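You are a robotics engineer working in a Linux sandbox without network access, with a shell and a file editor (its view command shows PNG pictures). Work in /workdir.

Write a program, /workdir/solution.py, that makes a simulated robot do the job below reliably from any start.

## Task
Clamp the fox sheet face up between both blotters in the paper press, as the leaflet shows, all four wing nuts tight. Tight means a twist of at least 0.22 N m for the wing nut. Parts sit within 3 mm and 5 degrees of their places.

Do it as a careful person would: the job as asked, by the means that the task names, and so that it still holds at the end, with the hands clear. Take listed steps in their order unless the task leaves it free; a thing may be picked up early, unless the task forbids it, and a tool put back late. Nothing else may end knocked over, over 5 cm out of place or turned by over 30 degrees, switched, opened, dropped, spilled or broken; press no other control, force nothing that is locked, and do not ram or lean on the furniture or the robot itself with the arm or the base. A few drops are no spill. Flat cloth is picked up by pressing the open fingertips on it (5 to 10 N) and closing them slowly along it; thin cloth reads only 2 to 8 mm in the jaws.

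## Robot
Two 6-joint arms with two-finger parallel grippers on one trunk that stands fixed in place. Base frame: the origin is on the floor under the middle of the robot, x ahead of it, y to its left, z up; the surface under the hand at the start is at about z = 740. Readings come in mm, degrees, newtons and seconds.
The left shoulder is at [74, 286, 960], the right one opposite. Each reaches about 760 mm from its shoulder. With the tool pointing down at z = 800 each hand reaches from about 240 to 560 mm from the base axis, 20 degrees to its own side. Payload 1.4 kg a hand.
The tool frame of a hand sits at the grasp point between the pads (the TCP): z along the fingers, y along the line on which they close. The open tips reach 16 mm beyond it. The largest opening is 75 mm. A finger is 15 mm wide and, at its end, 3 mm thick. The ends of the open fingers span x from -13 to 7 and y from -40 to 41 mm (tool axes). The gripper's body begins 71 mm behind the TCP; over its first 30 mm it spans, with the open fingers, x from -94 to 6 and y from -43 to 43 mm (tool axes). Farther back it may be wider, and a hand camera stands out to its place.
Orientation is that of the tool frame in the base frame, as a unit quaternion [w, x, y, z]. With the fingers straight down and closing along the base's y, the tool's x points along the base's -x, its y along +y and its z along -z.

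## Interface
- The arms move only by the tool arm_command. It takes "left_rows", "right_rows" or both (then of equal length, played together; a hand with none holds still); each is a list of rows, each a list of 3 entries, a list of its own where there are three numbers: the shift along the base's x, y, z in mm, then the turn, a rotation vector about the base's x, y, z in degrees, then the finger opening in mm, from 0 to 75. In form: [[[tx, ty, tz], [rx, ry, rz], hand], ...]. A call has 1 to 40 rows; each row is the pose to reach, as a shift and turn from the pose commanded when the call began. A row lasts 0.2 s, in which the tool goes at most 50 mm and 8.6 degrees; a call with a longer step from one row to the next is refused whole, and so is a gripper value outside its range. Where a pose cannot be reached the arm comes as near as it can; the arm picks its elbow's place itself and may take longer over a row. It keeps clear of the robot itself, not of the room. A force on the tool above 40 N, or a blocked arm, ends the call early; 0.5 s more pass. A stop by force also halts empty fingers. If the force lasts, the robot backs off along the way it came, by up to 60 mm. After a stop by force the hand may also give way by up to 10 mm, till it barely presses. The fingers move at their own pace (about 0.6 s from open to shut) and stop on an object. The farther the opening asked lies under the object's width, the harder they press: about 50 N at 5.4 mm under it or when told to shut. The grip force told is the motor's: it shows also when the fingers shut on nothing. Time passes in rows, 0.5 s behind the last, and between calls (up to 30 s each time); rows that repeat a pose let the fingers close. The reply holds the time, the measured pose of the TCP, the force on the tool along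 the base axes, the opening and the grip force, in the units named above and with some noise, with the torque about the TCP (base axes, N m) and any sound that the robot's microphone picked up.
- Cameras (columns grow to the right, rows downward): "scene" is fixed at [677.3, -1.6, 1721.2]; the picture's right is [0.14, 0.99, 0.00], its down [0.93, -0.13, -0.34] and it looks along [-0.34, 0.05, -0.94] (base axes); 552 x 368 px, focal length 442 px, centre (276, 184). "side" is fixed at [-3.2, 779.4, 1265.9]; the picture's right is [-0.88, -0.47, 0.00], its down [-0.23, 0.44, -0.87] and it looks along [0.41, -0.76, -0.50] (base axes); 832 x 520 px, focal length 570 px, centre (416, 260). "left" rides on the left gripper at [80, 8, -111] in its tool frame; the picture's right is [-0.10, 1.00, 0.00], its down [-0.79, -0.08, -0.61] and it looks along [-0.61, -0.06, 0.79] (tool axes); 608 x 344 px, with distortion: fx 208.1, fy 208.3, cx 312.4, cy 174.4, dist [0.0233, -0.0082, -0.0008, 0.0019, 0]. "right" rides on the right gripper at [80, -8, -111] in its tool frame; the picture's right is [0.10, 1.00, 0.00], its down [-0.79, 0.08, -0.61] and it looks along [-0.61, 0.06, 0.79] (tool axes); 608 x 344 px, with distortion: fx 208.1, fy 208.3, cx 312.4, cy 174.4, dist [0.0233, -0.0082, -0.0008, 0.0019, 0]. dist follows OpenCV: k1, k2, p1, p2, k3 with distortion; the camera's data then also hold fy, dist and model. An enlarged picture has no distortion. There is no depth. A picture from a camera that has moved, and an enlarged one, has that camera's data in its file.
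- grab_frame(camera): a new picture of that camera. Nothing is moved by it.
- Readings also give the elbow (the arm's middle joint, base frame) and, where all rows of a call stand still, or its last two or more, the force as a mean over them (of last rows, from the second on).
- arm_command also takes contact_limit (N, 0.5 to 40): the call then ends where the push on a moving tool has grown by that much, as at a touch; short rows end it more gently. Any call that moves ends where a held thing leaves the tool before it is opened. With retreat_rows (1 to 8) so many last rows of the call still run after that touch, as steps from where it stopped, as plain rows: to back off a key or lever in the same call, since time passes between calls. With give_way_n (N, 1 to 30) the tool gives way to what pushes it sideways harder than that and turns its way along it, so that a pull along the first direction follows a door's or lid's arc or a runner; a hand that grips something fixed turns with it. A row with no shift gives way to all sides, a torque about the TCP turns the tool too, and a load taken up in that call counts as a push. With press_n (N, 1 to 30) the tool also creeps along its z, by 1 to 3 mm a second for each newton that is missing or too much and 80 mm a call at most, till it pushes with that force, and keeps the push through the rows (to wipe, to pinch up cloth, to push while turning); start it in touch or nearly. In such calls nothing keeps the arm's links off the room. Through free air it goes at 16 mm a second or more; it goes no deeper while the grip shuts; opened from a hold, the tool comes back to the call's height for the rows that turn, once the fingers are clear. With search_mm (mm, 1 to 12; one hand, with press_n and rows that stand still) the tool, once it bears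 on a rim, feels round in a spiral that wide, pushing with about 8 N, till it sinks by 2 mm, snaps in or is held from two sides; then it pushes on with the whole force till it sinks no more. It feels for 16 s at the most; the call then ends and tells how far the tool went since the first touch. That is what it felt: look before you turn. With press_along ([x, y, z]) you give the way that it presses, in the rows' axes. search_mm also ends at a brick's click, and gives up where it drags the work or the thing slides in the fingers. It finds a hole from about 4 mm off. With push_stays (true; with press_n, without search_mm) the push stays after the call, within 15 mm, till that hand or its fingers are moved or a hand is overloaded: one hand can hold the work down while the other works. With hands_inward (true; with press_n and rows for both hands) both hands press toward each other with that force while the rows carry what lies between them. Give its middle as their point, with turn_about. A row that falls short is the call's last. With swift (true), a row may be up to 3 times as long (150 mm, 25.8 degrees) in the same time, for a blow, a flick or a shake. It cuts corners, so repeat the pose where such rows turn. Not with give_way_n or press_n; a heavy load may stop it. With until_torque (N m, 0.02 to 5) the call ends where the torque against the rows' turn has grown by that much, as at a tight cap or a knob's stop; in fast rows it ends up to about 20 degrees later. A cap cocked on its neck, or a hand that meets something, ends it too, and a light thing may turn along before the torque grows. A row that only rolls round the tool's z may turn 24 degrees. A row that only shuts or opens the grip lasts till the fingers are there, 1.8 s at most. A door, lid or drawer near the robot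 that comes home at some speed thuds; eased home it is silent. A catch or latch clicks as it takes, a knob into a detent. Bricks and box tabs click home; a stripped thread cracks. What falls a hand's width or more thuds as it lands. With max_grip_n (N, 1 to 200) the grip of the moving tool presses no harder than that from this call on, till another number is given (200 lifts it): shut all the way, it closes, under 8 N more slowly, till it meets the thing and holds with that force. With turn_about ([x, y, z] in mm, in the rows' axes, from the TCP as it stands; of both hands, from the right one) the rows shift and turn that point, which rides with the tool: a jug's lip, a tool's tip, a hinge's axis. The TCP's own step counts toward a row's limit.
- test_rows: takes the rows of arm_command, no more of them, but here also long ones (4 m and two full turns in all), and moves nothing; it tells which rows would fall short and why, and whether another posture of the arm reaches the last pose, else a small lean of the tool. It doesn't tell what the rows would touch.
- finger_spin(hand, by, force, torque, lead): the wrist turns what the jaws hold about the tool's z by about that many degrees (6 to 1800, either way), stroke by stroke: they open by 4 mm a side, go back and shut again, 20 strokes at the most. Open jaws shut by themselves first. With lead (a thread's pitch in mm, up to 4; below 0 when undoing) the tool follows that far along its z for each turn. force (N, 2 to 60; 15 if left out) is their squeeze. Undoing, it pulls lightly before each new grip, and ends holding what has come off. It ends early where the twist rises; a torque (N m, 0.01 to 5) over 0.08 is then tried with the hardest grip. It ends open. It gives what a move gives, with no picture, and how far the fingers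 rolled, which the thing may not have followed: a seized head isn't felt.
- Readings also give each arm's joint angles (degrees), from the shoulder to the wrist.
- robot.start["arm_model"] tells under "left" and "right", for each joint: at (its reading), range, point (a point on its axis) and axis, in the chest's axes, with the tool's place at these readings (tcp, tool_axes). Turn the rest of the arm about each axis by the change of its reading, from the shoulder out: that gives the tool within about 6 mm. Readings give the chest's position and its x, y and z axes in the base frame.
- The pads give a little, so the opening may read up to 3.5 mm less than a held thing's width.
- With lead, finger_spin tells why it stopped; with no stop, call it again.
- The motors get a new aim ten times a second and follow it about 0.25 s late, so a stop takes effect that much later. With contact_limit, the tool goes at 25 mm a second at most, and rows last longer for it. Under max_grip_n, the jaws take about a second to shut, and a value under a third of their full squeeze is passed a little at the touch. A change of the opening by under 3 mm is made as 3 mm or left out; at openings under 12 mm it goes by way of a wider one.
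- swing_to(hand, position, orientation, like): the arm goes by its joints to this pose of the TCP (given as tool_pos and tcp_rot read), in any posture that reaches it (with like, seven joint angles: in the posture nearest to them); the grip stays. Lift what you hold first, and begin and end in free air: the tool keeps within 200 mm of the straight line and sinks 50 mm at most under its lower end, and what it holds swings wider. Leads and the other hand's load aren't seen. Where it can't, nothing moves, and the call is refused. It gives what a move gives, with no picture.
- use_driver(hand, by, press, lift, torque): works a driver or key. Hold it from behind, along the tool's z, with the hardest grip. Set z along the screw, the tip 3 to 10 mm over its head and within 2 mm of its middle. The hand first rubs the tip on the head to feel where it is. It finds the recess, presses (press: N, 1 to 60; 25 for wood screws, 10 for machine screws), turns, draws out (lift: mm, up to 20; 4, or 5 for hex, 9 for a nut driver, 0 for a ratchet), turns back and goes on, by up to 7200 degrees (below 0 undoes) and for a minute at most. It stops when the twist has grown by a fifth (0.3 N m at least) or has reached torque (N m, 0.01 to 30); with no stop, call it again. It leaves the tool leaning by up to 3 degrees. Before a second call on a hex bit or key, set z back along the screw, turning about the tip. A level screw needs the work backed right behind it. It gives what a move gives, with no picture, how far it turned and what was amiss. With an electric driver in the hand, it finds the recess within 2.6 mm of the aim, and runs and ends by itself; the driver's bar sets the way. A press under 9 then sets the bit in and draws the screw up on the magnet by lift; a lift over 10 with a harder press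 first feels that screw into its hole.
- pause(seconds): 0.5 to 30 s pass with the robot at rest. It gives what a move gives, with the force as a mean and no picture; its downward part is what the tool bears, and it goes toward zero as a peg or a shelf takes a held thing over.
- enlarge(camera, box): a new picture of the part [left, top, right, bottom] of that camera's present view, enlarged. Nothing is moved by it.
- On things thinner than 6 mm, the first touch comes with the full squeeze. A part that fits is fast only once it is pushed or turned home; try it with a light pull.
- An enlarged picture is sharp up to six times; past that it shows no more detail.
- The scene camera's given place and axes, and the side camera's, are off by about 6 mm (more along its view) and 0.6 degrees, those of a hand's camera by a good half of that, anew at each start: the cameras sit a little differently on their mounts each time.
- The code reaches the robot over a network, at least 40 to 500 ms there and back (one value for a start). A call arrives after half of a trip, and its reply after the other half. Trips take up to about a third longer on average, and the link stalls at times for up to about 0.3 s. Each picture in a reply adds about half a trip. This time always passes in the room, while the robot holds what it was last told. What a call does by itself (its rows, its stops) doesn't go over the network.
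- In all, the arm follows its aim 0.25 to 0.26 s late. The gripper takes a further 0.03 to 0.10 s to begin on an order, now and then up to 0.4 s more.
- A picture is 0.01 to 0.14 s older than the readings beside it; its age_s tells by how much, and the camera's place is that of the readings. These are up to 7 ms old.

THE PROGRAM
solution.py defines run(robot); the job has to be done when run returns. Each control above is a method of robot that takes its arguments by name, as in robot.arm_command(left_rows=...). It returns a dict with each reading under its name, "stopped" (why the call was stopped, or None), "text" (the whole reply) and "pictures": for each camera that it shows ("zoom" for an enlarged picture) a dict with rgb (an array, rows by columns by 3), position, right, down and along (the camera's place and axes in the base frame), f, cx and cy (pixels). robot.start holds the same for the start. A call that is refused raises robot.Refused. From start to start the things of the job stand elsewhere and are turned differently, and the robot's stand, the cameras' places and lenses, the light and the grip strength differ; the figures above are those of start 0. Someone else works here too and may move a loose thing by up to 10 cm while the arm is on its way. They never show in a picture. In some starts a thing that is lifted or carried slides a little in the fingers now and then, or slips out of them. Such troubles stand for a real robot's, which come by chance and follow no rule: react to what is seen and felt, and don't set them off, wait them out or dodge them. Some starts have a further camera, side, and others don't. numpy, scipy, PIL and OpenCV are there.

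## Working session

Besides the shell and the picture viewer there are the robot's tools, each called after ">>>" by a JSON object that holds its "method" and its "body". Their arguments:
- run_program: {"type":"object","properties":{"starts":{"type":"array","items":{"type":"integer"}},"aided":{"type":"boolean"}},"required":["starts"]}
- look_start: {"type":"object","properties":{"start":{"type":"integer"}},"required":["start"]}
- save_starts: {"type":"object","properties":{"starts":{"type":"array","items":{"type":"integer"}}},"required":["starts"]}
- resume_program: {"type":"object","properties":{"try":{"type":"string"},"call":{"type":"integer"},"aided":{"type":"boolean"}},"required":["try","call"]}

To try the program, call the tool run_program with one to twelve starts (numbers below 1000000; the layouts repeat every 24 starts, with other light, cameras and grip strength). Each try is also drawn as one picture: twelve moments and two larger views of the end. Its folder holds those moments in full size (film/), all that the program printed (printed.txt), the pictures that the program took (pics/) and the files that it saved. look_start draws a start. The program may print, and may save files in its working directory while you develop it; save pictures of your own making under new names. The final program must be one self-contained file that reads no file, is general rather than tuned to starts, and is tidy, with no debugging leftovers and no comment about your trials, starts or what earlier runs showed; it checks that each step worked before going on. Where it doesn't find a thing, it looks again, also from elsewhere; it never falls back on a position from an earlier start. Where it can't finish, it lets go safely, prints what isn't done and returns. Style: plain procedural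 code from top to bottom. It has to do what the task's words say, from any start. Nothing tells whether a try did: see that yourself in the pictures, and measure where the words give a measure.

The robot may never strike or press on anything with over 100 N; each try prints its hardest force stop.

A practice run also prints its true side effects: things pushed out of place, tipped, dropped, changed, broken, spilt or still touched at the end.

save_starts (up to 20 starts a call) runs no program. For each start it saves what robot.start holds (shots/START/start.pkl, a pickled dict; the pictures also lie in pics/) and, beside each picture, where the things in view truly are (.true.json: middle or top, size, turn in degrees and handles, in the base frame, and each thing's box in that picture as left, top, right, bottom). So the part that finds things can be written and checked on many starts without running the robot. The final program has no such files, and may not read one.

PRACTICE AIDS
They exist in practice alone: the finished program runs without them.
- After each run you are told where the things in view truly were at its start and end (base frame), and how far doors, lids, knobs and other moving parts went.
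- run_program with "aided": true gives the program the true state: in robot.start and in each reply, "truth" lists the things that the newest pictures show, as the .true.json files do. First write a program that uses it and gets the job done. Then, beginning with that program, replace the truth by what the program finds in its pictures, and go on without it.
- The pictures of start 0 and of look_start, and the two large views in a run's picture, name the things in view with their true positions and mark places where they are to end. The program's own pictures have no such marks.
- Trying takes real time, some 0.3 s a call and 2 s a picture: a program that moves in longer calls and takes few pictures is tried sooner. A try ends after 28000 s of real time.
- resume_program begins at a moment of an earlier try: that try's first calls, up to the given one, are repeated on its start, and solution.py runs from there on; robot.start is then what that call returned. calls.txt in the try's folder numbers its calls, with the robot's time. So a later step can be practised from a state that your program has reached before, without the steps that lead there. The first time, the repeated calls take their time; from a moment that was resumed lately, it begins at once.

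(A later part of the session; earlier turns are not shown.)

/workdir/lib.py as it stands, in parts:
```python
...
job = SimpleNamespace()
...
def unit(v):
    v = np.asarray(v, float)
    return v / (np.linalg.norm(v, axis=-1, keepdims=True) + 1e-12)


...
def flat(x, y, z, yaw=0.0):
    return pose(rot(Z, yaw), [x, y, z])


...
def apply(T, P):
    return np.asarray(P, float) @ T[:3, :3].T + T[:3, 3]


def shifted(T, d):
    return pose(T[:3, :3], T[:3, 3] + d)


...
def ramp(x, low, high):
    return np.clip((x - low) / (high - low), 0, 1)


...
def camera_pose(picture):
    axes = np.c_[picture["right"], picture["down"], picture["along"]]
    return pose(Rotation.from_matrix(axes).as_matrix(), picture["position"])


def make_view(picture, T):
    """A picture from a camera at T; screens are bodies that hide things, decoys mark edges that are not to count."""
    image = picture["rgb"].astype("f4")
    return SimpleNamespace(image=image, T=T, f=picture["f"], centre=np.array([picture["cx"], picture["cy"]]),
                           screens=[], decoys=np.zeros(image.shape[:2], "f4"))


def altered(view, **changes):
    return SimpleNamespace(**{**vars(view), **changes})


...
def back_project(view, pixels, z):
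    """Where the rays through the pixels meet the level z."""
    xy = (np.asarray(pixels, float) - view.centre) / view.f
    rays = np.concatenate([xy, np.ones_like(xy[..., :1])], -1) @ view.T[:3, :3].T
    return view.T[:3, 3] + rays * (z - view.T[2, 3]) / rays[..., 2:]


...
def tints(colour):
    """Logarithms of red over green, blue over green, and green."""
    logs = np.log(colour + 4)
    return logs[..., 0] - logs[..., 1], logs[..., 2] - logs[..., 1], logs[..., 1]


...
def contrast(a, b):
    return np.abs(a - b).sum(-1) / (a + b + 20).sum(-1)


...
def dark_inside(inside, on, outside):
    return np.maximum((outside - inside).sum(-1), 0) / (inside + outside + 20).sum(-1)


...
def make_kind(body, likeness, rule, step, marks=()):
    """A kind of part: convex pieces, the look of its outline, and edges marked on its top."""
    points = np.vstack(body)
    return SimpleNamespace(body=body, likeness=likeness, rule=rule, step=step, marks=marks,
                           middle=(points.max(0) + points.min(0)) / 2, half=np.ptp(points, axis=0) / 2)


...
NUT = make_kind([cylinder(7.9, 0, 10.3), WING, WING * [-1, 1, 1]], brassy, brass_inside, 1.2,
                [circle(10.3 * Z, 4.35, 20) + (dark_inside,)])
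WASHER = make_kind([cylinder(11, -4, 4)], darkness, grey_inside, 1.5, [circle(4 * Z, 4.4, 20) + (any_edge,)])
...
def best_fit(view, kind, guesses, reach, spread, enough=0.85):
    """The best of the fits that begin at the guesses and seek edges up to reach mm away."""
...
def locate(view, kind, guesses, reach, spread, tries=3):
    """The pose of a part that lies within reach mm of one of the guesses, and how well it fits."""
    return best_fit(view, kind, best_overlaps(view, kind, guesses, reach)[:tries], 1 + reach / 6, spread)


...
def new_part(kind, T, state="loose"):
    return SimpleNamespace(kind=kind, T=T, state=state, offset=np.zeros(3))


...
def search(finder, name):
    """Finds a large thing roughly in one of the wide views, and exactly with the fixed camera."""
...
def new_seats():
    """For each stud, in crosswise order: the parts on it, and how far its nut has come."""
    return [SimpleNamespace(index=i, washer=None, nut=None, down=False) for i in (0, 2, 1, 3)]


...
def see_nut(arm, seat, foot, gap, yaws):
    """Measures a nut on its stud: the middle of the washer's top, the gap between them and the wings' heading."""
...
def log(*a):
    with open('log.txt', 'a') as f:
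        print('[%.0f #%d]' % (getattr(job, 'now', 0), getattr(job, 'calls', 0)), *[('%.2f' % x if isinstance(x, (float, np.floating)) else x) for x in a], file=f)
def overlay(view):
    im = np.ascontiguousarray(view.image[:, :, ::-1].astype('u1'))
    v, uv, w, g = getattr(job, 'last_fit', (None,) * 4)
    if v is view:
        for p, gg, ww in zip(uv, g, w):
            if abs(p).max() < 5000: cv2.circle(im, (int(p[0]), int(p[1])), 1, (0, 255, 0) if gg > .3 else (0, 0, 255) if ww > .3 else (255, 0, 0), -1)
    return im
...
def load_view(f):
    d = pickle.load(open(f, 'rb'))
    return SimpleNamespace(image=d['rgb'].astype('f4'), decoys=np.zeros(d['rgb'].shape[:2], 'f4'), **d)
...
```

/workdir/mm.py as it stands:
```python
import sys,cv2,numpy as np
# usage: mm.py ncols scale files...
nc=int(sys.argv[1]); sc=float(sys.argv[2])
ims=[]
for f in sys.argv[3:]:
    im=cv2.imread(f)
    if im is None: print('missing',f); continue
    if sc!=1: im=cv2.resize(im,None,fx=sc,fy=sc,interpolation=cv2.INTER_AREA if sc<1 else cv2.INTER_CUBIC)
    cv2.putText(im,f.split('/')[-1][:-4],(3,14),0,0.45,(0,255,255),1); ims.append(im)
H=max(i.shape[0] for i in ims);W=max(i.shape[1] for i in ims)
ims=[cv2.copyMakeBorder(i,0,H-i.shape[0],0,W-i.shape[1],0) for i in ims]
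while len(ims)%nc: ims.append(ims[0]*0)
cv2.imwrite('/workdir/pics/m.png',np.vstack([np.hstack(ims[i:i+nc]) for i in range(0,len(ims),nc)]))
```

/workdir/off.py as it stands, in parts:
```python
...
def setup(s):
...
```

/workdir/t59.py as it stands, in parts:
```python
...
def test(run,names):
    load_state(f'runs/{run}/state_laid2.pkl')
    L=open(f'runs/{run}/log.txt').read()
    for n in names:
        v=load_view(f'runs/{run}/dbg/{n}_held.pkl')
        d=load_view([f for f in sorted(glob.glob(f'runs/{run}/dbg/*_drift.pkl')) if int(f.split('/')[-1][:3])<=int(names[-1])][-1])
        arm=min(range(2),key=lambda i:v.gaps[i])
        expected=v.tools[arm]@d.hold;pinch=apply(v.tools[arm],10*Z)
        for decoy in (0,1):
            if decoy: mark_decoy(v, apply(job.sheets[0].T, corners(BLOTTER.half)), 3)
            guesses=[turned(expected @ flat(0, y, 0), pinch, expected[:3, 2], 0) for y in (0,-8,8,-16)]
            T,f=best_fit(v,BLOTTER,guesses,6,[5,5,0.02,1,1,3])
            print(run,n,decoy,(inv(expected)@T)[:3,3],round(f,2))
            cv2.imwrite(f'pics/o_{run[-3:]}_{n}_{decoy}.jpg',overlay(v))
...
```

View /workdir/pics/m.png

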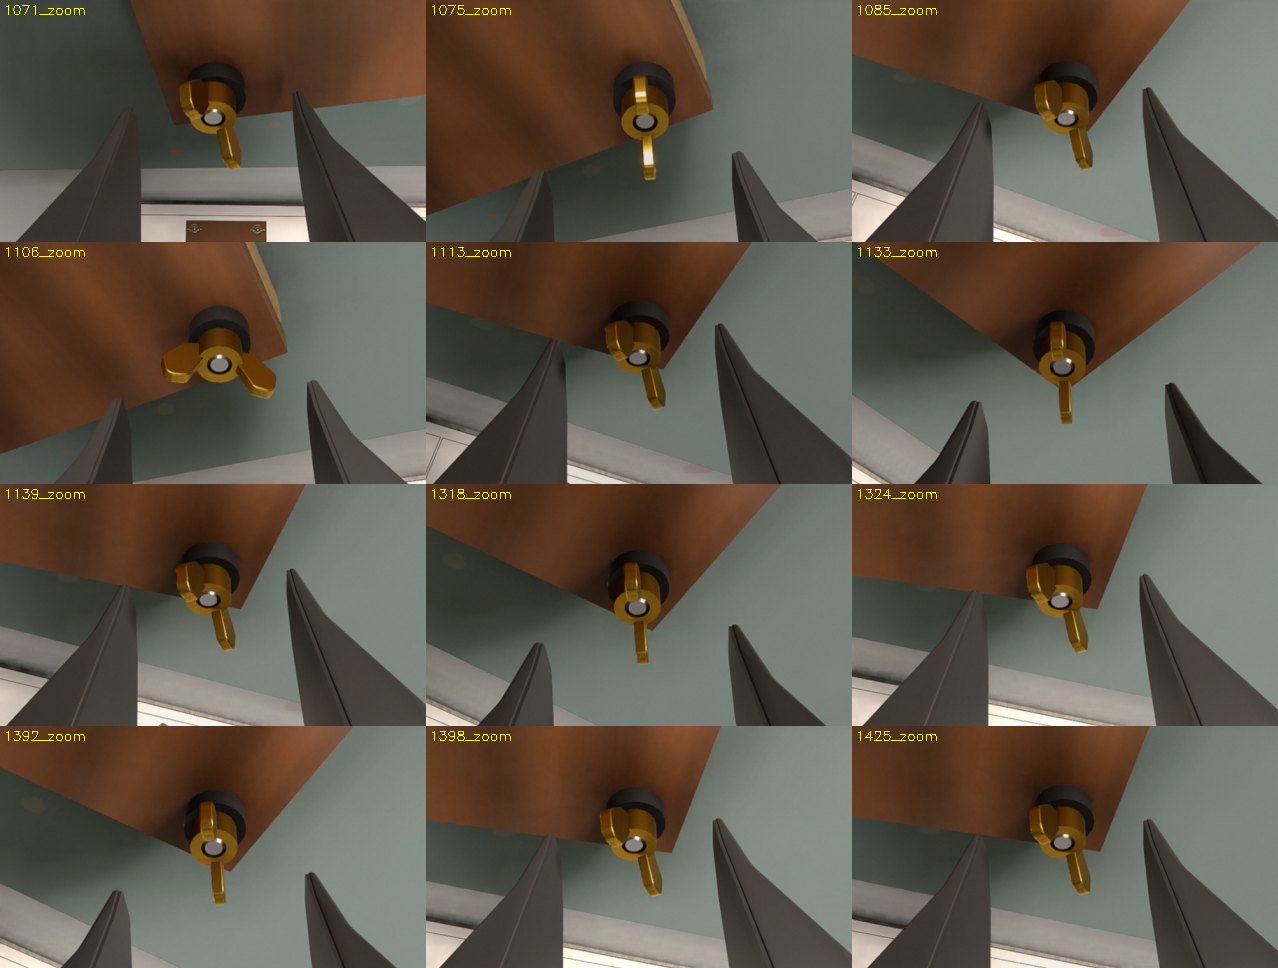

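```bash
cd /workdir && grep -B3 "TROUBLE.*does not stand" runs/06[1-4]_start*/log.txt runs/05[6-9]_start*/log.txt runs/060_start*/log.txt | sed 's/runs\///;s/\/log.txt//' | cut -c1-150 | head -90; echo; grep -h "_nut \|_washer " runs/064_start*/log.txt | awk '/_washer/{w=$NF} /_nut/{print w, $NF, $(NF-2)}' > /tmp/n.txt; python3 -c "
import numpy as np
a=np.loadtxt('/tmp/n.txt');print(len(a));print(np.percentile(a,[0,1,5,25,50,75,95,100],axis=0))"
```

```text
064_start110-[1620 #1007] sighting 12 [-2.67  1.16  1.21] 0.88
064_start110-[1620 #1007] 297_washer [-1.54  6.37 -4.  ] 0.56
064_start110-[1620 #1007] 298_nut -5.40 -96.98 0.65
064_start110:[1620 #1007] TROUBLE tighten_nuts Trouble('a nut does not stand on its stud as it should') 
--
064_start113-[1917 #1159] sighting 26 [-10.4 -22.8   0. ] 0.84
064_start113-[1917 #1159] 367_washer [ -9.91 -20.27  -4.  ] 0.65
064_start113-[1917 #1159] 368_nut -4.18 -104.52 0.65
064_start113:[1917 #1159] TROUBLE tighten_nuts Trouble('a nut does not stand on its stud as it should') 
--
064_start116-[1872 #1200] sighting 26 [19.59 21.7  -0.  ] 0.16
064_start116-[1872 #1200] 329_washer [17.92 24.74 -4.  ] 0.28
064_start116-[1872 #1200] 330_nut 3.64 134.46 0.08
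064_start116:[1872 #1200] TROUBLE tighten_nuts Trouble('a nut does not stand on its stud as it should') 
--
060_start90-[1698 #1045] regain left False [ 0.12 -0.57 -0.35 -0.07  0.1  -0.02]
060_start90-[1700 #1047] 308_washer [-7.92 15.17 -4.  ] 0.40
060_start90-[1700 #1047] 309_nut -6.41 96.95 0.21
060_start90:[1700 #1047] TROUBLE tighten_nuts Trouble('a nut does not stand on its stud as it should')
--
060_start93-[1991 #1179] regain left False [-0.65  0.42 -0.19  0.13  0.15 -0.01]
060_start93-[1994 #1181] 330_washer [ 1.9   8.91 -4.  ] 0.39
060_start93-[1994 #1181] 331_nut 3.24 177.19 0.11
060_start93:[1994 #1181] TROUBLE tighten_nuts Trouble('a nut does not stand on its stud as it should')

581
[[ 0.28   0.08  -5.4  ]
 [ 0.65   0.288 -1.46 ]
 [ 0.71   0.36  -0.96 ]
 [ 0.85   0.62  -0.33 ]
 [ 0.92   0.79   0.31 ]
 [ 0.98   0.88   1.   ]
 [ 1.     0.95   6.09 ]
 [ 1.     1.     7.81 ]]
```

```bash
cd /workdir && python3 mm.py 3 0.75 runs/064_start110/dbg/29{7,8}_*.jpg runs/064_start113/dbg/36{7,8}_*.jpg runs/064_start116/dbg/3{29,30}_*.jpg runs/060_start90/dbg/30{8,9}*.jpg runs/060_start93/dbg/330*.jpg; grep -B22 "TROUBLE.*does not stand" runs/064_start11[36]/log.txt | cut -d']' -f2- | cut -c1-130
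```

```text
 regain left True [-0.32  0.45 -0.25  0.11  0.28 -0.15]
 sighting 12 [-0.22 -0.35  0.  ] 0.89
 361_washer [-0.2  -0.99 -4.  ] 1.00
 362_nut -0.58 -78.07 0.81
 TIGHTEN 2 0 True -0.92
 regain left False [ 0.39 -0.51 -0.39 -0.09  0.07 -0.11]
 sighting 12 [ 3.25 -9.89  0.  ] 0.86
 363_washer [  3.43 -10.59  -4.  ] 0.89
 364_nut -0.78 -163.97 0.45
 hub [-1.37 -0.16 -0.53] 14.80
    >> arm_command stopped in row 12 (left hand): the torque grew by the amount asked; the commanded pose is now the measured one
 stroke 129.87 20.91 0.03 13.90 stopped in row 12 (left hand): the torque grew by the amount asked; the commanded pose is now the 
 regain left True [-0.61  0.15 -0.14 -0.1   0.3  -0.05]
 sighting 12 [0.93 0.15 0.  ] 0.88
 365_washer [ 1.08 -0.75 -4.  ] 0.83
 366_nut -0.70 -160.31 0.56
 TIGHTEN 1 0 True -3.66
 regain left False [ 1.1   0.15 -0.18 -0.22 -0.08  0.03]
 sighting 12 [-0.19 -6.68  0.  ] 0.23
 sighting 26 [-10.4 -22.8   0. ] 0.84
 367_washer [ -9.91 -20.27  -4.  ] 0.65
 368_nut -4.18 -104.52 0.65
 TROUBLE tighten_nuts Trouble('a nut does not stand on its stud as it should') 
--
 sighting 12 [ 0.65 -0.89 -0.  ] 0.86
 323_washer [ 1.54 -0.86 -4.  ] 0.95
 324_nut -0.81 -154.02 0.81
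 TIGHTEN 0 0 True -0.22
 regain left False [-0.29 -0.71 -0.77 -0.02  0.06 -0.12]
 sighting 12 [ 5.11 12.43  0.61] 0.23
 sighting 26 [-0.26 29.09  0.61] 0.80
 325_washer [ 0.7  29.41 -4.  ] 0.90
 326_nut -0.94 -58.70 0.32
 hub [-1.21  1.26 -2.37] 14.70
    >> arm_command stopped in row 11 (left hand): the torque grew by the amount asked; the commanded pose is now the measured one
 stroke 94.78 18.82 0.04 13.80 stopped in row 11 (left hand): the torque grew by the amount asked; the commanded pose is now the m
 regain left True [-0.55  0.72 -0.15  0.19  0.18 -0.01]
 sighting 12 [-0.04 -2.7  -0.  ] 0.86
 327_washer [ 0.51 -2.09 -4.  ] 0.99
 328_nut 0.85 -57.94 0.54
 TIGHTEN 2 0 True -0.76
 regain left False [-0.32 -0.54 -0.29  0.06 -0.   -0.16]
 sighting 12 [11.28  8.68  0.  ] 0.06
 sighting 26 [19.59 21.7  -0.  ] 0.16
 329_washer [17.92 24.74 -4.  ] 0.28
 330_nut 3.64 134.46 0.08
 TROUBLE tighten_nuts Trouble('a nut does not stand on its stud as it should') 
```

View /workdir/pics/m.png

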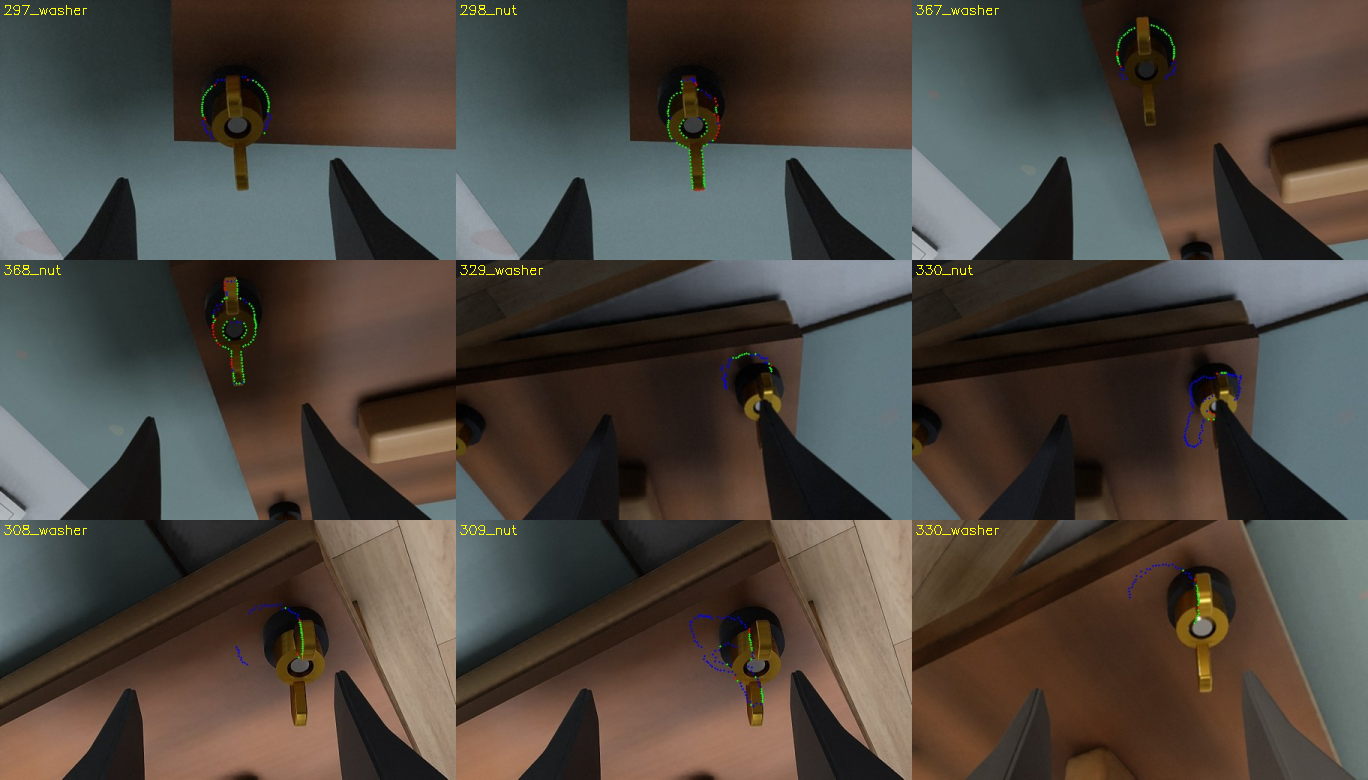

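```bash
cd /workdir && grep -n "job.home" src/*.py; cat > t60.py <<'E'
from off import *
import sys
setup(1);job.seats=new_seats();seat=job.seats[0];seat.washer=new_part(WASHER,None);seat.nut=new_part(NUT,None)
def fview(f):
    d=json.load(open(f+'.json'));d['rgb']=cv2.imread(f+'.png')[:,:,::-1];return make_view(d,camera_pose(d))
k=[0]
def sh(name,view,*a,**kw):
    k[0]+=1;cv2.imwrite('pics/o_%d.jpg'%k[0],overlay(view));print('  ',name,*[np.round(x,2) for x in a])
lib.show=sh;lib.log=lambda *a:None
for n in sys.argv[1:]:
    v=fview('runs/065_start121/pics/%s_zoom'%n)
    lib.hand_view=lambda *a:v
    foot=back_project(v,[304,150],795)
    print(n,v.T[:3,3],foot)
    try: see_nut(None,seat,foot,0,np.arange(0,180,15))
    except Trouble as e: print('  TROUBLE')
E
python3 t60.py 1071 1085 1113 1139 1324 1425; python3 mm.py 4 0.55 pics/o_{1,2,3,4,5,6,7,8,9,10,11,12}.jpg
```

```text
src/l_moving.py:47:    if within_one_reach(job.base, 6 if job.home is None else 2) and over_board(job.base[:3, 3], -22):
src/l_moving.py:118:    job.home = job.base if job.home is None else job.home
src/m_steps.py:126:        way = between(job.base, job.base if job.home is None else job.home)
src/m_steps.py:129:        slide_press(job.home)
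src/m_steps.py:241:    job.base = job.home = None
1071 [440.3 179.1 906.6] [564.96 177.35 795.  ]
   washer [-4.36  1.2  -4.  ] 0.68
   nut 1.79 26.42 0.5
1085 [436.1 272.6 904.7] [537.84 341.19 795.  ]
   washer [ 1.4  3.1 -4. ] 0.66
   nut -7.48 58.04 0.32
  TROUBLE
1113 [433.2 276.8 903.7] [538.88 342.16 795.  ]
   washer [ 0.78  1.56 -4.  ] 0.66
   nut -3.16 59.18 0.45
  TROUBLE
1139 [427.3 288.4 903.5] [539.19 341.92 795.  ]
   washer [ 1.4   0.03 -4.  ] 0.65
   nut -3.79 51.81 0.38
  TROUBLE
1324 [424.1 295.5 905.4] [539.85 340.41 795.  ]
   washer [ 2.16 -0.29 -4.  ] 0.55
   nut -3.93 48.35 0.37
  TROUBLE
1425 [425.2 297.2 906.5] [540.94 340.68 795.  ]
   washer [ 1.53  0.65 -4.  ] 0.58
   nut -3.88 47.92 0.39
  TROUBLE
```

View /workdir/pics/m.png

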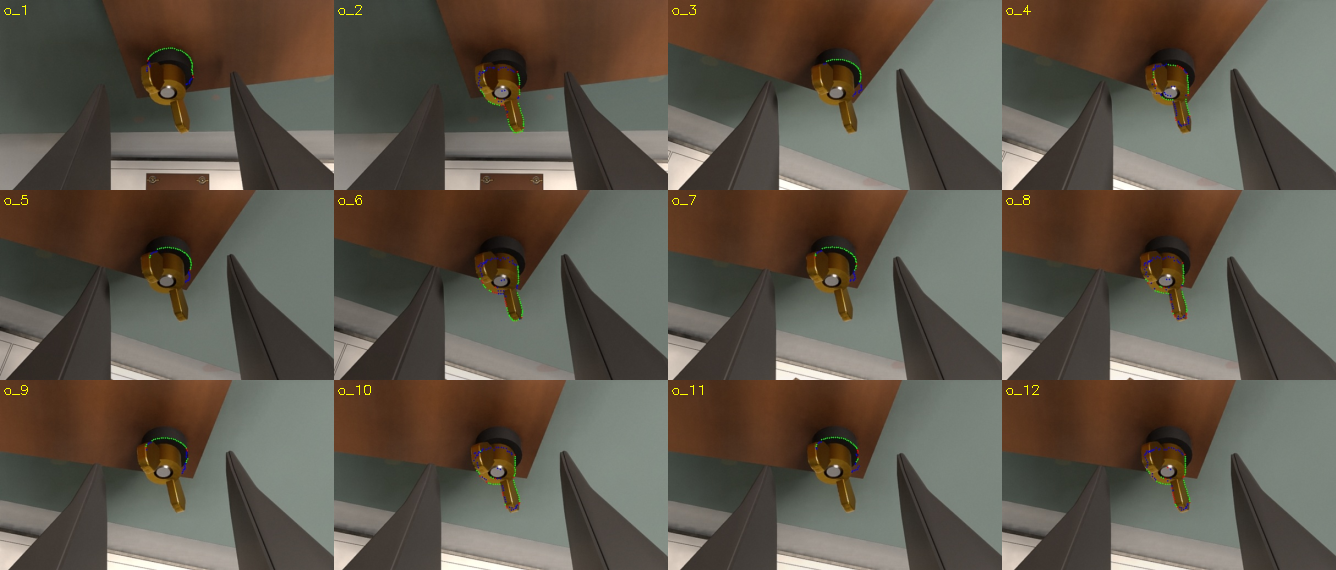

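```bash
cd /workdir && cat > t61.py <<'E'
import re,glob,sys
for d in sorted(sum([glob.glob('runs/%s_start*'%a) for a in sys.argv[1:]],[]),key=lambda s:int(s.split('start')[1])):
    L=open(d+'/log.txt').read().splitlines()
    try:i=[k for k,l in enumerate(L) if 'snapshot down4' in l][-1]
    except: continue
    s=d.split('start')[1]+':';first=True
    for l in L[i:]:
        if 'sighting' in l and first: off=re.search(r'sighting \d+ \[([^\]]*)\]',l)[1].split()
        if '_nut ' in l and first: first=False;o=off
        if 'TIGHTEN' in l:
            w=l.split()[3:];s+=' %s(%.0f,%.0f)%s%.0f'%(w[0],float(o[0]),float(o[1]),w[2][0],float(w[3]));first=True
        if 'TROUBLE' in l: s+=' TROUBLE';first=True
        if 'snapshot tight' in l: break
    print(s)
E
python3 t61.py 064
```

```text
108: 0(3,-1)F0 2(1,1)F-0 1(4,1)F-0 3(-0,-1)F-1 0(3,-3)F-0 2(1,1)T108 1(5,2)F-1 3(0,-0)F-4 0(3,-2)F-2 2(2,3)T0 1(5,1)T57 3(-0,-1)T83 0(3,-1)T43 2(2,3)T3 1(5,6)T1 3(1,0)T2
109: 0(3,1)F164 2(4,0)F-4 1(5,2)F-2 3(0,-1)F-1 0(3,1)F169 2(4,1)T39 1(6,2)T86 3(0,-1)T43 0(4,1)T25 2(3,1)T5 1(8,5)T1 3(1,1)T12
110: TROUBLE 0(-3,3)F-0 2(-4,-0)F166 1(-7,2)F-1 3(-1,0)F-2 0(-3,3)F-0 2(-5,2)T99 1(-5,5)T73 3(-5,-1)T77 0(-4,1)T55 2(-7,3)T-0 1(-4,5)T-1 3(-5,1)T2
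111: 0(-3,2)F-2 2(-1,-1)F-0 1(-4,3)F-0 3(-1,5)F-0 0(-3,2)F-1 2(-3,1)F-0 1(-4,3)F-0 3(-2,4)T60 0(-2,3)F-1 2(-3,3)F153 1(-1,6)F2 3(-1,4)T-1 0(1,2)T48 2(-1,8)T32 1(3,10)F2 3(-2,3)T0 0(7,3)T3 2(-1,16)T-0 1(9,16)T53 3(-3,3)T-1 0(9,4)T2 2(-1,16)T-0
112: 0(-2,1)F-2 2(3,-2)T118 1(0,-3)T61 3(-1,-1)F-1 0(-2,1)T121 2(-0,-4)T-1 1(1,1)T0 3(-3,-2)F-1 0(-1,-1)T5 2(-2,-2)T-1 1(2,2)T-1 3(-4,-2)F-1 0(-2,-4)T1 2(-2,-2)T-0 1(3,2)T-1 3(-5,-4)T64 0(-1,-3)T1 2(-4,-1)T-1 1(3,2)T-0
113: 0(-2,-21)F1 2(-2,-20)F6 1(0,-17)T134 3(-6,-20)F-1 0(-1,-20)F-1 2(-3,-15)T127 1(1,-12)T-4 3(-8,-20)F157 0(0,-21)F163 2(-5,-15)T-1 1(2,-10)T-4 3(-9,-23)T19 0(0,-22)T19 2(-7,-12)T-1 1(3,-10)T-4 TROUBLE 0(-2,-1)T0 2(-0,-3)T-1 1(2,1)T-3 3(-4,-6)T12 0(7,-9)T1 2(-1,13)T-0 1(17,13)T-1
114: 0(4,5)F0 2(-2,6)F-1 1(-0,7)F-0 3(-1,3)F-1 0(2,5)T154 2(-2,6)T122 1(1,8)F1 3(-1,3)T47 0(3,5)T0 2(-0,8)T3 1(0,8)T127 3(1,6)T1 0(1,4)T-1 2(-2,9)T1
115: 0(-1,1)F-1 2(-1,-2)F-1 1(-0,3)F0 3(-2,-1)F-3 0(-1,2)T120 2(-2,1)F-8 1(1,5)F-1 3(-3,0)F-1 0(0,3)T-2 2(-2,3)T72 1(3,7)T40 3(-3,-0)F-1 0(1,3)T-0 2(-1,6)T-0 1(4,9)T3 3(-3,1)T39 0(1,2)T-3 2(-2,9)T0 1(6,12)T1
116: 0(-0,2)F-1 2(4,-1)F166 1(2,2)F-2 3(-1,0)T75 0(-1,2)F155 2(2,2)F154 1(3,7)F2 3(-4,3)T2 0(6,3)T-0 2(-0,15)T97 1(15,19)F1 3(-5,1)T2 0(17,-0)T-0 2(-0,29)T-1 TROUBLE 0(-1,2)T-0 2(-0,-2)T0 1(1,1)F-3 3(-2,0)T-1 0(-2,1)T-1 2(0,-2)T0 1(-0,1)T121 3(-2,1)T-0 0(-2,1)T-0 2(-1,-0)T0
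117: 0(-1,2)F-4 2(1,1)F4 1(0,4)F-0 3(-1,-1)F-1 0(-1,2)T41 2(-0,1)F3 1(-0,5)F-1 3(-2,-0)T53 0(-1,1)T-1 2(-0,3)T146 1(5,7)T94 3(-4,-1)T2 0(1,-5)T-1 2(-2,8)T1
118: 0(0,3)F-0 2(1,-1)F-0 1(-2,-2)F-0 3(1,2)F-3 0(1,2)F-1 2(1,-2)F-1 1(-1,-1)F154 3(1,2)F158 0(-0,2)T28 2(-0,-1)T106 1(-1,-1)T-2 3(1,2)T30 0(2,4)T2 2(2,0)T17 1(-1,-1)T-1 3(1,0)T-0 0(1,4)T1
119: 0(-2,3)F1 2(-0,2)F-7 1(-3,-0)F-4 3(-1,4)F0 0(-3,4)F-1 2(-2,2)T0 1(-2,1)F-2 3(-1,5)F1 0(-3,4)F-3 2(-2,2)T0 1(-4,1)T82 3(-0,7)F1 0(-5,6)F154 2(-2,1)T-1 1(-7,2)T0 3(2,10)F-0 0(-5,12)T80 2(1,0)T-1 1(-10,2)T1 3(5,13)T72 0(-7,16)T4 2(2,-3)T-1 1(-10,2)T1
```

```bash
cd /workdir && cat > t62.py <<'E'
from off import *
import sys,re
setup(1);job.seats=new_seats();seat=job.seats[0];seat.washer=new_part(WASHER,None);seat.nut=new_part(NUT,None)
def fview(f):
    d=json.load(open(f+'.json'));d['rgb']=cv2.imread(f+'.png')[:,:,::-1];return make_view(d,camera_pose(d))
cases=[]
for d in sorted(glob.glob('runs/064_start*')+glob.glob('runs/061_start*')):
    L=open(d+'/log.txt').read().splitlines();stage=0
    for l in L:
        if 'snapshot down4' in l: stage=1
        m=re.search(r'\] (\d+)_nut (\S+) (\S+) (\S+)',l)
        if m: cases.append((d,m[1],stage,float(m[2]),float(m[3]),float(m[4])))
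out=[]
for d,n,stage,g,yaw,f in cases[int(sys.argv[1])::2]:
    v=load_view(f'{d}/dbg/{n}_nut.pkl')
    c=back_project(v,[304,172],806)
    gs=[flat(c[0],c[1],795+max(0,g),yaw)]
    nut,ff=locate(v,NUT,gs,14,[10,10,.02,.02,.02,8])
    if ff<0.45: nut,ff=locate(v,NUT,gs,30,[10,10,.02,.02,.02,8])
    out.append((f'{d}/dbg/{n}_nut.pkl',stage,g,nut,ff))
pickle.dump(out,open('/tmp/nc%s.pkl'%sys.argv[1],'wb'));print(len(out),np.mean([o[4]>0.45 for o in out]))
E
time (python3 t62.py 0 & python3 t62.py 1; wait)
```

```text
548 0.9963503649635036
548 0.9981751824817519
real	0m29.324s
user	0m44.324s
sys	0m2.962s
```

```bash
cd /workdir && cat > t63.py <<'E'
from off import *
import sys,re
def fview(f):
    d=json.load(open(f+'.json'));d['rgb']=cv2.imread(f+'.png')[:,:,::-1];return make_view(d,camera_pose(d))
C=pickle.load(open('/tmp/nc0.pkl','rb'))+pickle.load(open('/tmp/nc1.pkl','rb'))
C=[c for c in C if c[4]>0.45]
for n in '1071 1075 1085 1106 1113 1133 1139 1318 1324 1392 1398 1425'.split():
    f='runs/065_start121/pics/%s_zoom'%n;v=fview(f);c=back_project(v,[304,172],806)
    nut,ff=locate(v,NUT,[flat(c[0],c[1],795,y) for y in range(0,180,15)],14,[10,10,.02,.02,.02,8]);C.append((f,1,0,nut,ff))
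def on_wood(lo,hi):
    def rule(inside,on,outside):
        (red, blue, _), (other_red, other_blue, _) = tints(outside), tints(inside)
        return contrast(inside,outside)*ramp(red-blue-other_red+other_blue,lo,hi)
    return rule
def on_wood2(lo,hi):
    def rule(inside,on,outside):
        (red, blue, _), (other_red, other_blue, _) = tints(outside), tints(inside)
        return (red-blue-other_red+other_blue-lo)/hi
    return rule
rules=dict(old=dark_inside,a=on_wood(.15,.3),b=on_wood(.25,.4),c=on_wood2(.15,3),d=on_wood2(.2,2))
def measure(view,nut,rule):
    foot=np.r_[nut[:2,3],795]
    own = altered(view, screens=view.screens + [apply(nut, piece) for piece in NUT.body])
    under = flat(*nut[:2, 3], foot[2] - 4)
    away = unit((foot - view.T[:3, 3]) * [1, 1, 0])
    rim = make_kind(WASHER.body, darkness, rule, 1)
    washer, washer_fit = best_fit(own, rim, [shifted(under, d * away) for d in (0, 3, -3, 6, -6)], 3,[5, 5, 0.02, 0.02, 0.02, 0.02], 0.7)
    foot, sight = apply(washer, 4 * Z), nut[:3, 3] - view.T[:3, 3]
    gap = nut[2, 3] - foot[2] + sight[2] * ((foot - nut[:3, 3]) @ away) / (sight @ away)
    return gap,washer_fit
if __name__=='__main__':
  R=[]
  for f,stage,g,nut,ff in C[int(sys.argv[1])::2]:
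    v=load_view(f) if f.endswith('pkl') else fview(f)
    R.append((f,stage,g,{k:measure(v,nut,r) for k,r in rules.items()}))
  pickle.dump(R,open('/tmp/r%s.pkl'%sys.argv[1],'wb'))
E
time (python3 t63.py 0 & python3 t63.py 1; wait); cat > t64.py <<'E'
import pickle,numpy as np
np.set_printoptions(precision=2,suppress=True,linewidth=160)
R=pickle.load(open('/tmp/r0.pkl','rb'))+pickle.load(open('/tmp/r1.pkl','rb'))
for k in R[0][3]:
    a=np.array([r[3][k] for r in R if r[1]]);print(k,len(a),'gap',np.percentile(a[:,0],[0,1,5,50,95,99,100]),'fit',np.percentile(a[:,1],[0,1,5,50]))
for r in sorted(R):
    g=[v[0] for v in r[3].values()]
    if np.ptp(g)>2: print(r[0][5:],r[1],'%.1f'%r[2],[('%.1f/%.2f'%v) for v in r[3].values()])
E
python3 t64.py | head -60
```

```text
old 822 gap [-6.7  -1.99 -1.3   0.07  1.23  1.98 10.4 ] fit [0.47 0.58 0.66 0.91]
a 822 gap [-7.17 -1.68 -1.29  0.07  1.26  2.06 10.36] fit [0.52 0.62 0.71 0.91]
b 822 gap [-6.4  -1.68 -1.26  0.06  1.23  2.01 10.34] fit [0.45 0.54 0.64 0.87]
c 822 gap [-6.5  -1.77 -1.32 -0.    1.18  1.99 10.24] fit [0.35 0.44 0.54 0.79]
d 822 gap [-6.37 -1.74 -1.32 -0.02  1.18  1.99 10.24] fit [0.34 0.47 0.57 0.82]
061_start104/dbg/331_nut.pkl 1 -0.1 ['-0.1/0.81', '-0.3/0.69', '-6.4/0.45', '-6.3/0.43', '-6.4/0.44']
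061_start104/dbg/335_nut.pkl 1 -0.7 ['0.0/0.71', '-0.3/0.66', '-0.5/0.45', '-6.5/0.35', '-0.5/0.34']
061_start99/dbg/323_nut.pkl 1 -0.7 ['1.0/0.76', '0.9/0.64', '0.8/0.59', '-2.8/0.47', '-5.2/0.45']
061_start99/dbg/327_nut.pkl 1 -0.6 ['-0.8/0.68', '-7.2/0.52', '-0.7/0.45', '-1.0/0.46', '-0.7/0.46']
064_start113/dbg/368_nut.pkl 1 -4.2 ['-4.9/0.63', '1.4/0.91', '1.4/0.87', '1.3/0.88', '1.3/0.88']
065_start121/pics/1085_zoom 1 0.0 ['-5.0/0.63', '2.0/0.69', '2.0/0.69', '2.0/0.70', '2.0/0.70']
065_start121/pics/1113_zoom 1 0.0 ['-5.1/0.66', '1.9/0.69', '1.9/0.71', '1.9/0.76', '1.9/0.76']
065_start121/pics/1139_zoom 1 0.0 ['-4.9/0.66', '2.1/0.75', '2.1/0.72', '2.1/0.72', '2.1/0.72']
065_start121/pics/1324_zoom 1 0.0 ['-4.9/0.55', '2.0/0.71', '2.0/0.72', '2.0/0.74', '2.0/0.75']
065_start121/pics/1398_zoom 1 0.0 ['-6.7/0.53', '0.3/0.79', '0.3/0.75', '0.3/0.77', '0.3/0.75']
065_start121/pics/1425_zoom 1 0.0 ['-6.7/0.58', '0.3/0.81', '0.3/0.76', '0.3/0.76', '0.3/0.77']
real	1m22.870s
user	2m34.505s
sys	0m0.374s
```

```bash
cd /workdir && python3 - <<'E'
s=open('t63.py').read()
a=s.index('rules=dict');b=s.index("if __name__")
s=s[:a]+'''def mix(inside,on,outside): return np.maximum(on_wood(.15,.3)(inside,on,outside),dark_inside(inside,on,outside)/4)
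rules=dict(old=dark_inside,a=on_wood(.15,.3),a2=on_wood(.1,.25),mix=mix)
def measure(view,nut,rule):
    foot=np.r_[nut[:2,3],795]
    own = altered(view, screens=view.screens + [apply(nut, piece) for piece in NUT.body])
    under = flat(*nut[:2, 3], foot[2] - 4)
    away = unit((foot - view.T[:3, 3]) * [1, 1, 0]);sight=nut[:3, 3] - view.T[:3, 3]
    rim = make_kind(WASHER.body, darkness, rule, 1);best=(0,0)
    for d in (0, 3, -3, 6, -6):
        washer, washer_fit = best_fit(own, rim, [shifted(under, d * away)], 3,[5, 5, 0.02, 0.02, 0.02, 0.02], 0.7)
        foot=apply(washer, 4 * Z)
        gap = nut[2, 3] - foot[2] + sight[2] * ((foot - nut[:3, 3]) @ away) / (sight @ away)
        if -3<gap<11 and washer_fit>best[1]: best=(gap,washer_fit)
        if best[1]>0.7: break
    return best
'''+s[b:]
open('t63b.py','w').write(s)
E
(python3 t63b.py 0 & python3 t63b.py 1; wait); python3 t64.py | head -40; python3 - <<'E'
import pickle
R=pickle.load(open('/tmp/r0.pkl','rb'))+pickle.load(open('/tmp/r1.pkl','rb'))
for r in sorted(R):
    if r[1] and abs(r[3]['a'][0])>2.3: print(r[0],r[2],r[3]['a'])
E
```

```text
old 822 gap [-2.04 -1.67 -1.26  0.08  1.27  2.1  10.4 ] fit [0.32 0.51 0.66 0.91]
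a 822 gap [-2.1  -1.66 -1.26  0.07  1.26  2.06 10.36] fit [0.52 0.63 0.7  0.91]
a2 822 gap [-2.09 -1.66 -1.26  0.07  1.26  2.08 10.36] fit [0.53 0.63 0.71 0.92]
mix 822 gap [-2.1  -1.66 -1.27  0.07  1.26  2.06 10.35] fit [0.59 0.64 0.74 0.93]
runs/061_start104/dbg/275_nut.pkl 2.56 (np.float64(2.675556243703449), 0.8239431381225586)
runs/064_start113/dbg/308_nut.pkl 2.69 (np.float64(10.356528208092119), 0.7968472838401794)
runs/064_start113/dbg/320_nut.pkl -1.21 (np.float64(6.825891881192399), 0.7318148016929626)
runs/064_start113/dbg/324_nut.pkl 2.04 (np.float64(9.794560196572972), 0.838690996170044)
```

```bash
cd /workdir && python3 mm.py 3 0.7 runs/064_start113/dbg/{307_washer,308_nut,319_washer,320_nut,323_washer,324_nut}.jpg; grep -A14 "snapshot down4" runs/064_start113/log.txt | cut -c1-140; grep "30[0-9]_nut\|29[0-9]_nut\|TROUBLE" runs/064_start113/log.txt
```

```text
[1550 #984] snapshot down4
[1551 #985] regain left False [ 0.08  0.14 -0.29  0.03  0.15 -0.11]
[1555 #987] sighting 12 [ -1.31 -15.49   1.03] 0.38
[1555 #988] sighting 26 [ -2.37 -20.51   1.03] 0.83
[1555 #988] 307_washer [ -2.41 -21.52  -4.  ] 0.66
[1555 #988] 308_nut 2.69 -97.13 0.80
[1558 #990] hub [-0.1  -0.65 -1.3 ] 14.80
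[1574 #992] stroke 180 179.78 0.05 14.80 None
[1576 #994] sighting 12 [0.11 0.67 2.69] 0.95
[1576 #994] 309_washer [-0.09 -1.45 -4.  ] 0.89
[1576 #994] 310_nut 0.33 -97.80 0.89
[1576 #994] TIGHTEN 0 2.69 False 0.67
[1578 #996] regain left False [ 0.23  0.13 -0.86 -0.08  0.08 -0.07]
[1583 #998] sighting 12 [ -2.08 -19.5    0.96] 0.84
[1583 #998] 311_washer [ -1.07 -19.23  -4.  ] 0.82
[512 #425] TROUBLE put_washers Trouble('a stud is not where it was seen') 
[1094 #764] TROUBLE put_nuts Slip('the arm was stopped: stopped in row 5 (right hand): the held thing left the tool; the commanded pose is now the measured one') 
[1390 #929] 302_nut 7.59 82.82 0.70
[1493 #963] 304_nut 3.21 96.51 0.48
[1548 #983] 306_nut 0.22 154.48 0.49
[1555 #988] 308_nut 2.69 -97.13 0.80
[1917 #1159] TROUBLE tighten_nuts Trouble('a nut does not stand on its stud as it should') 
```

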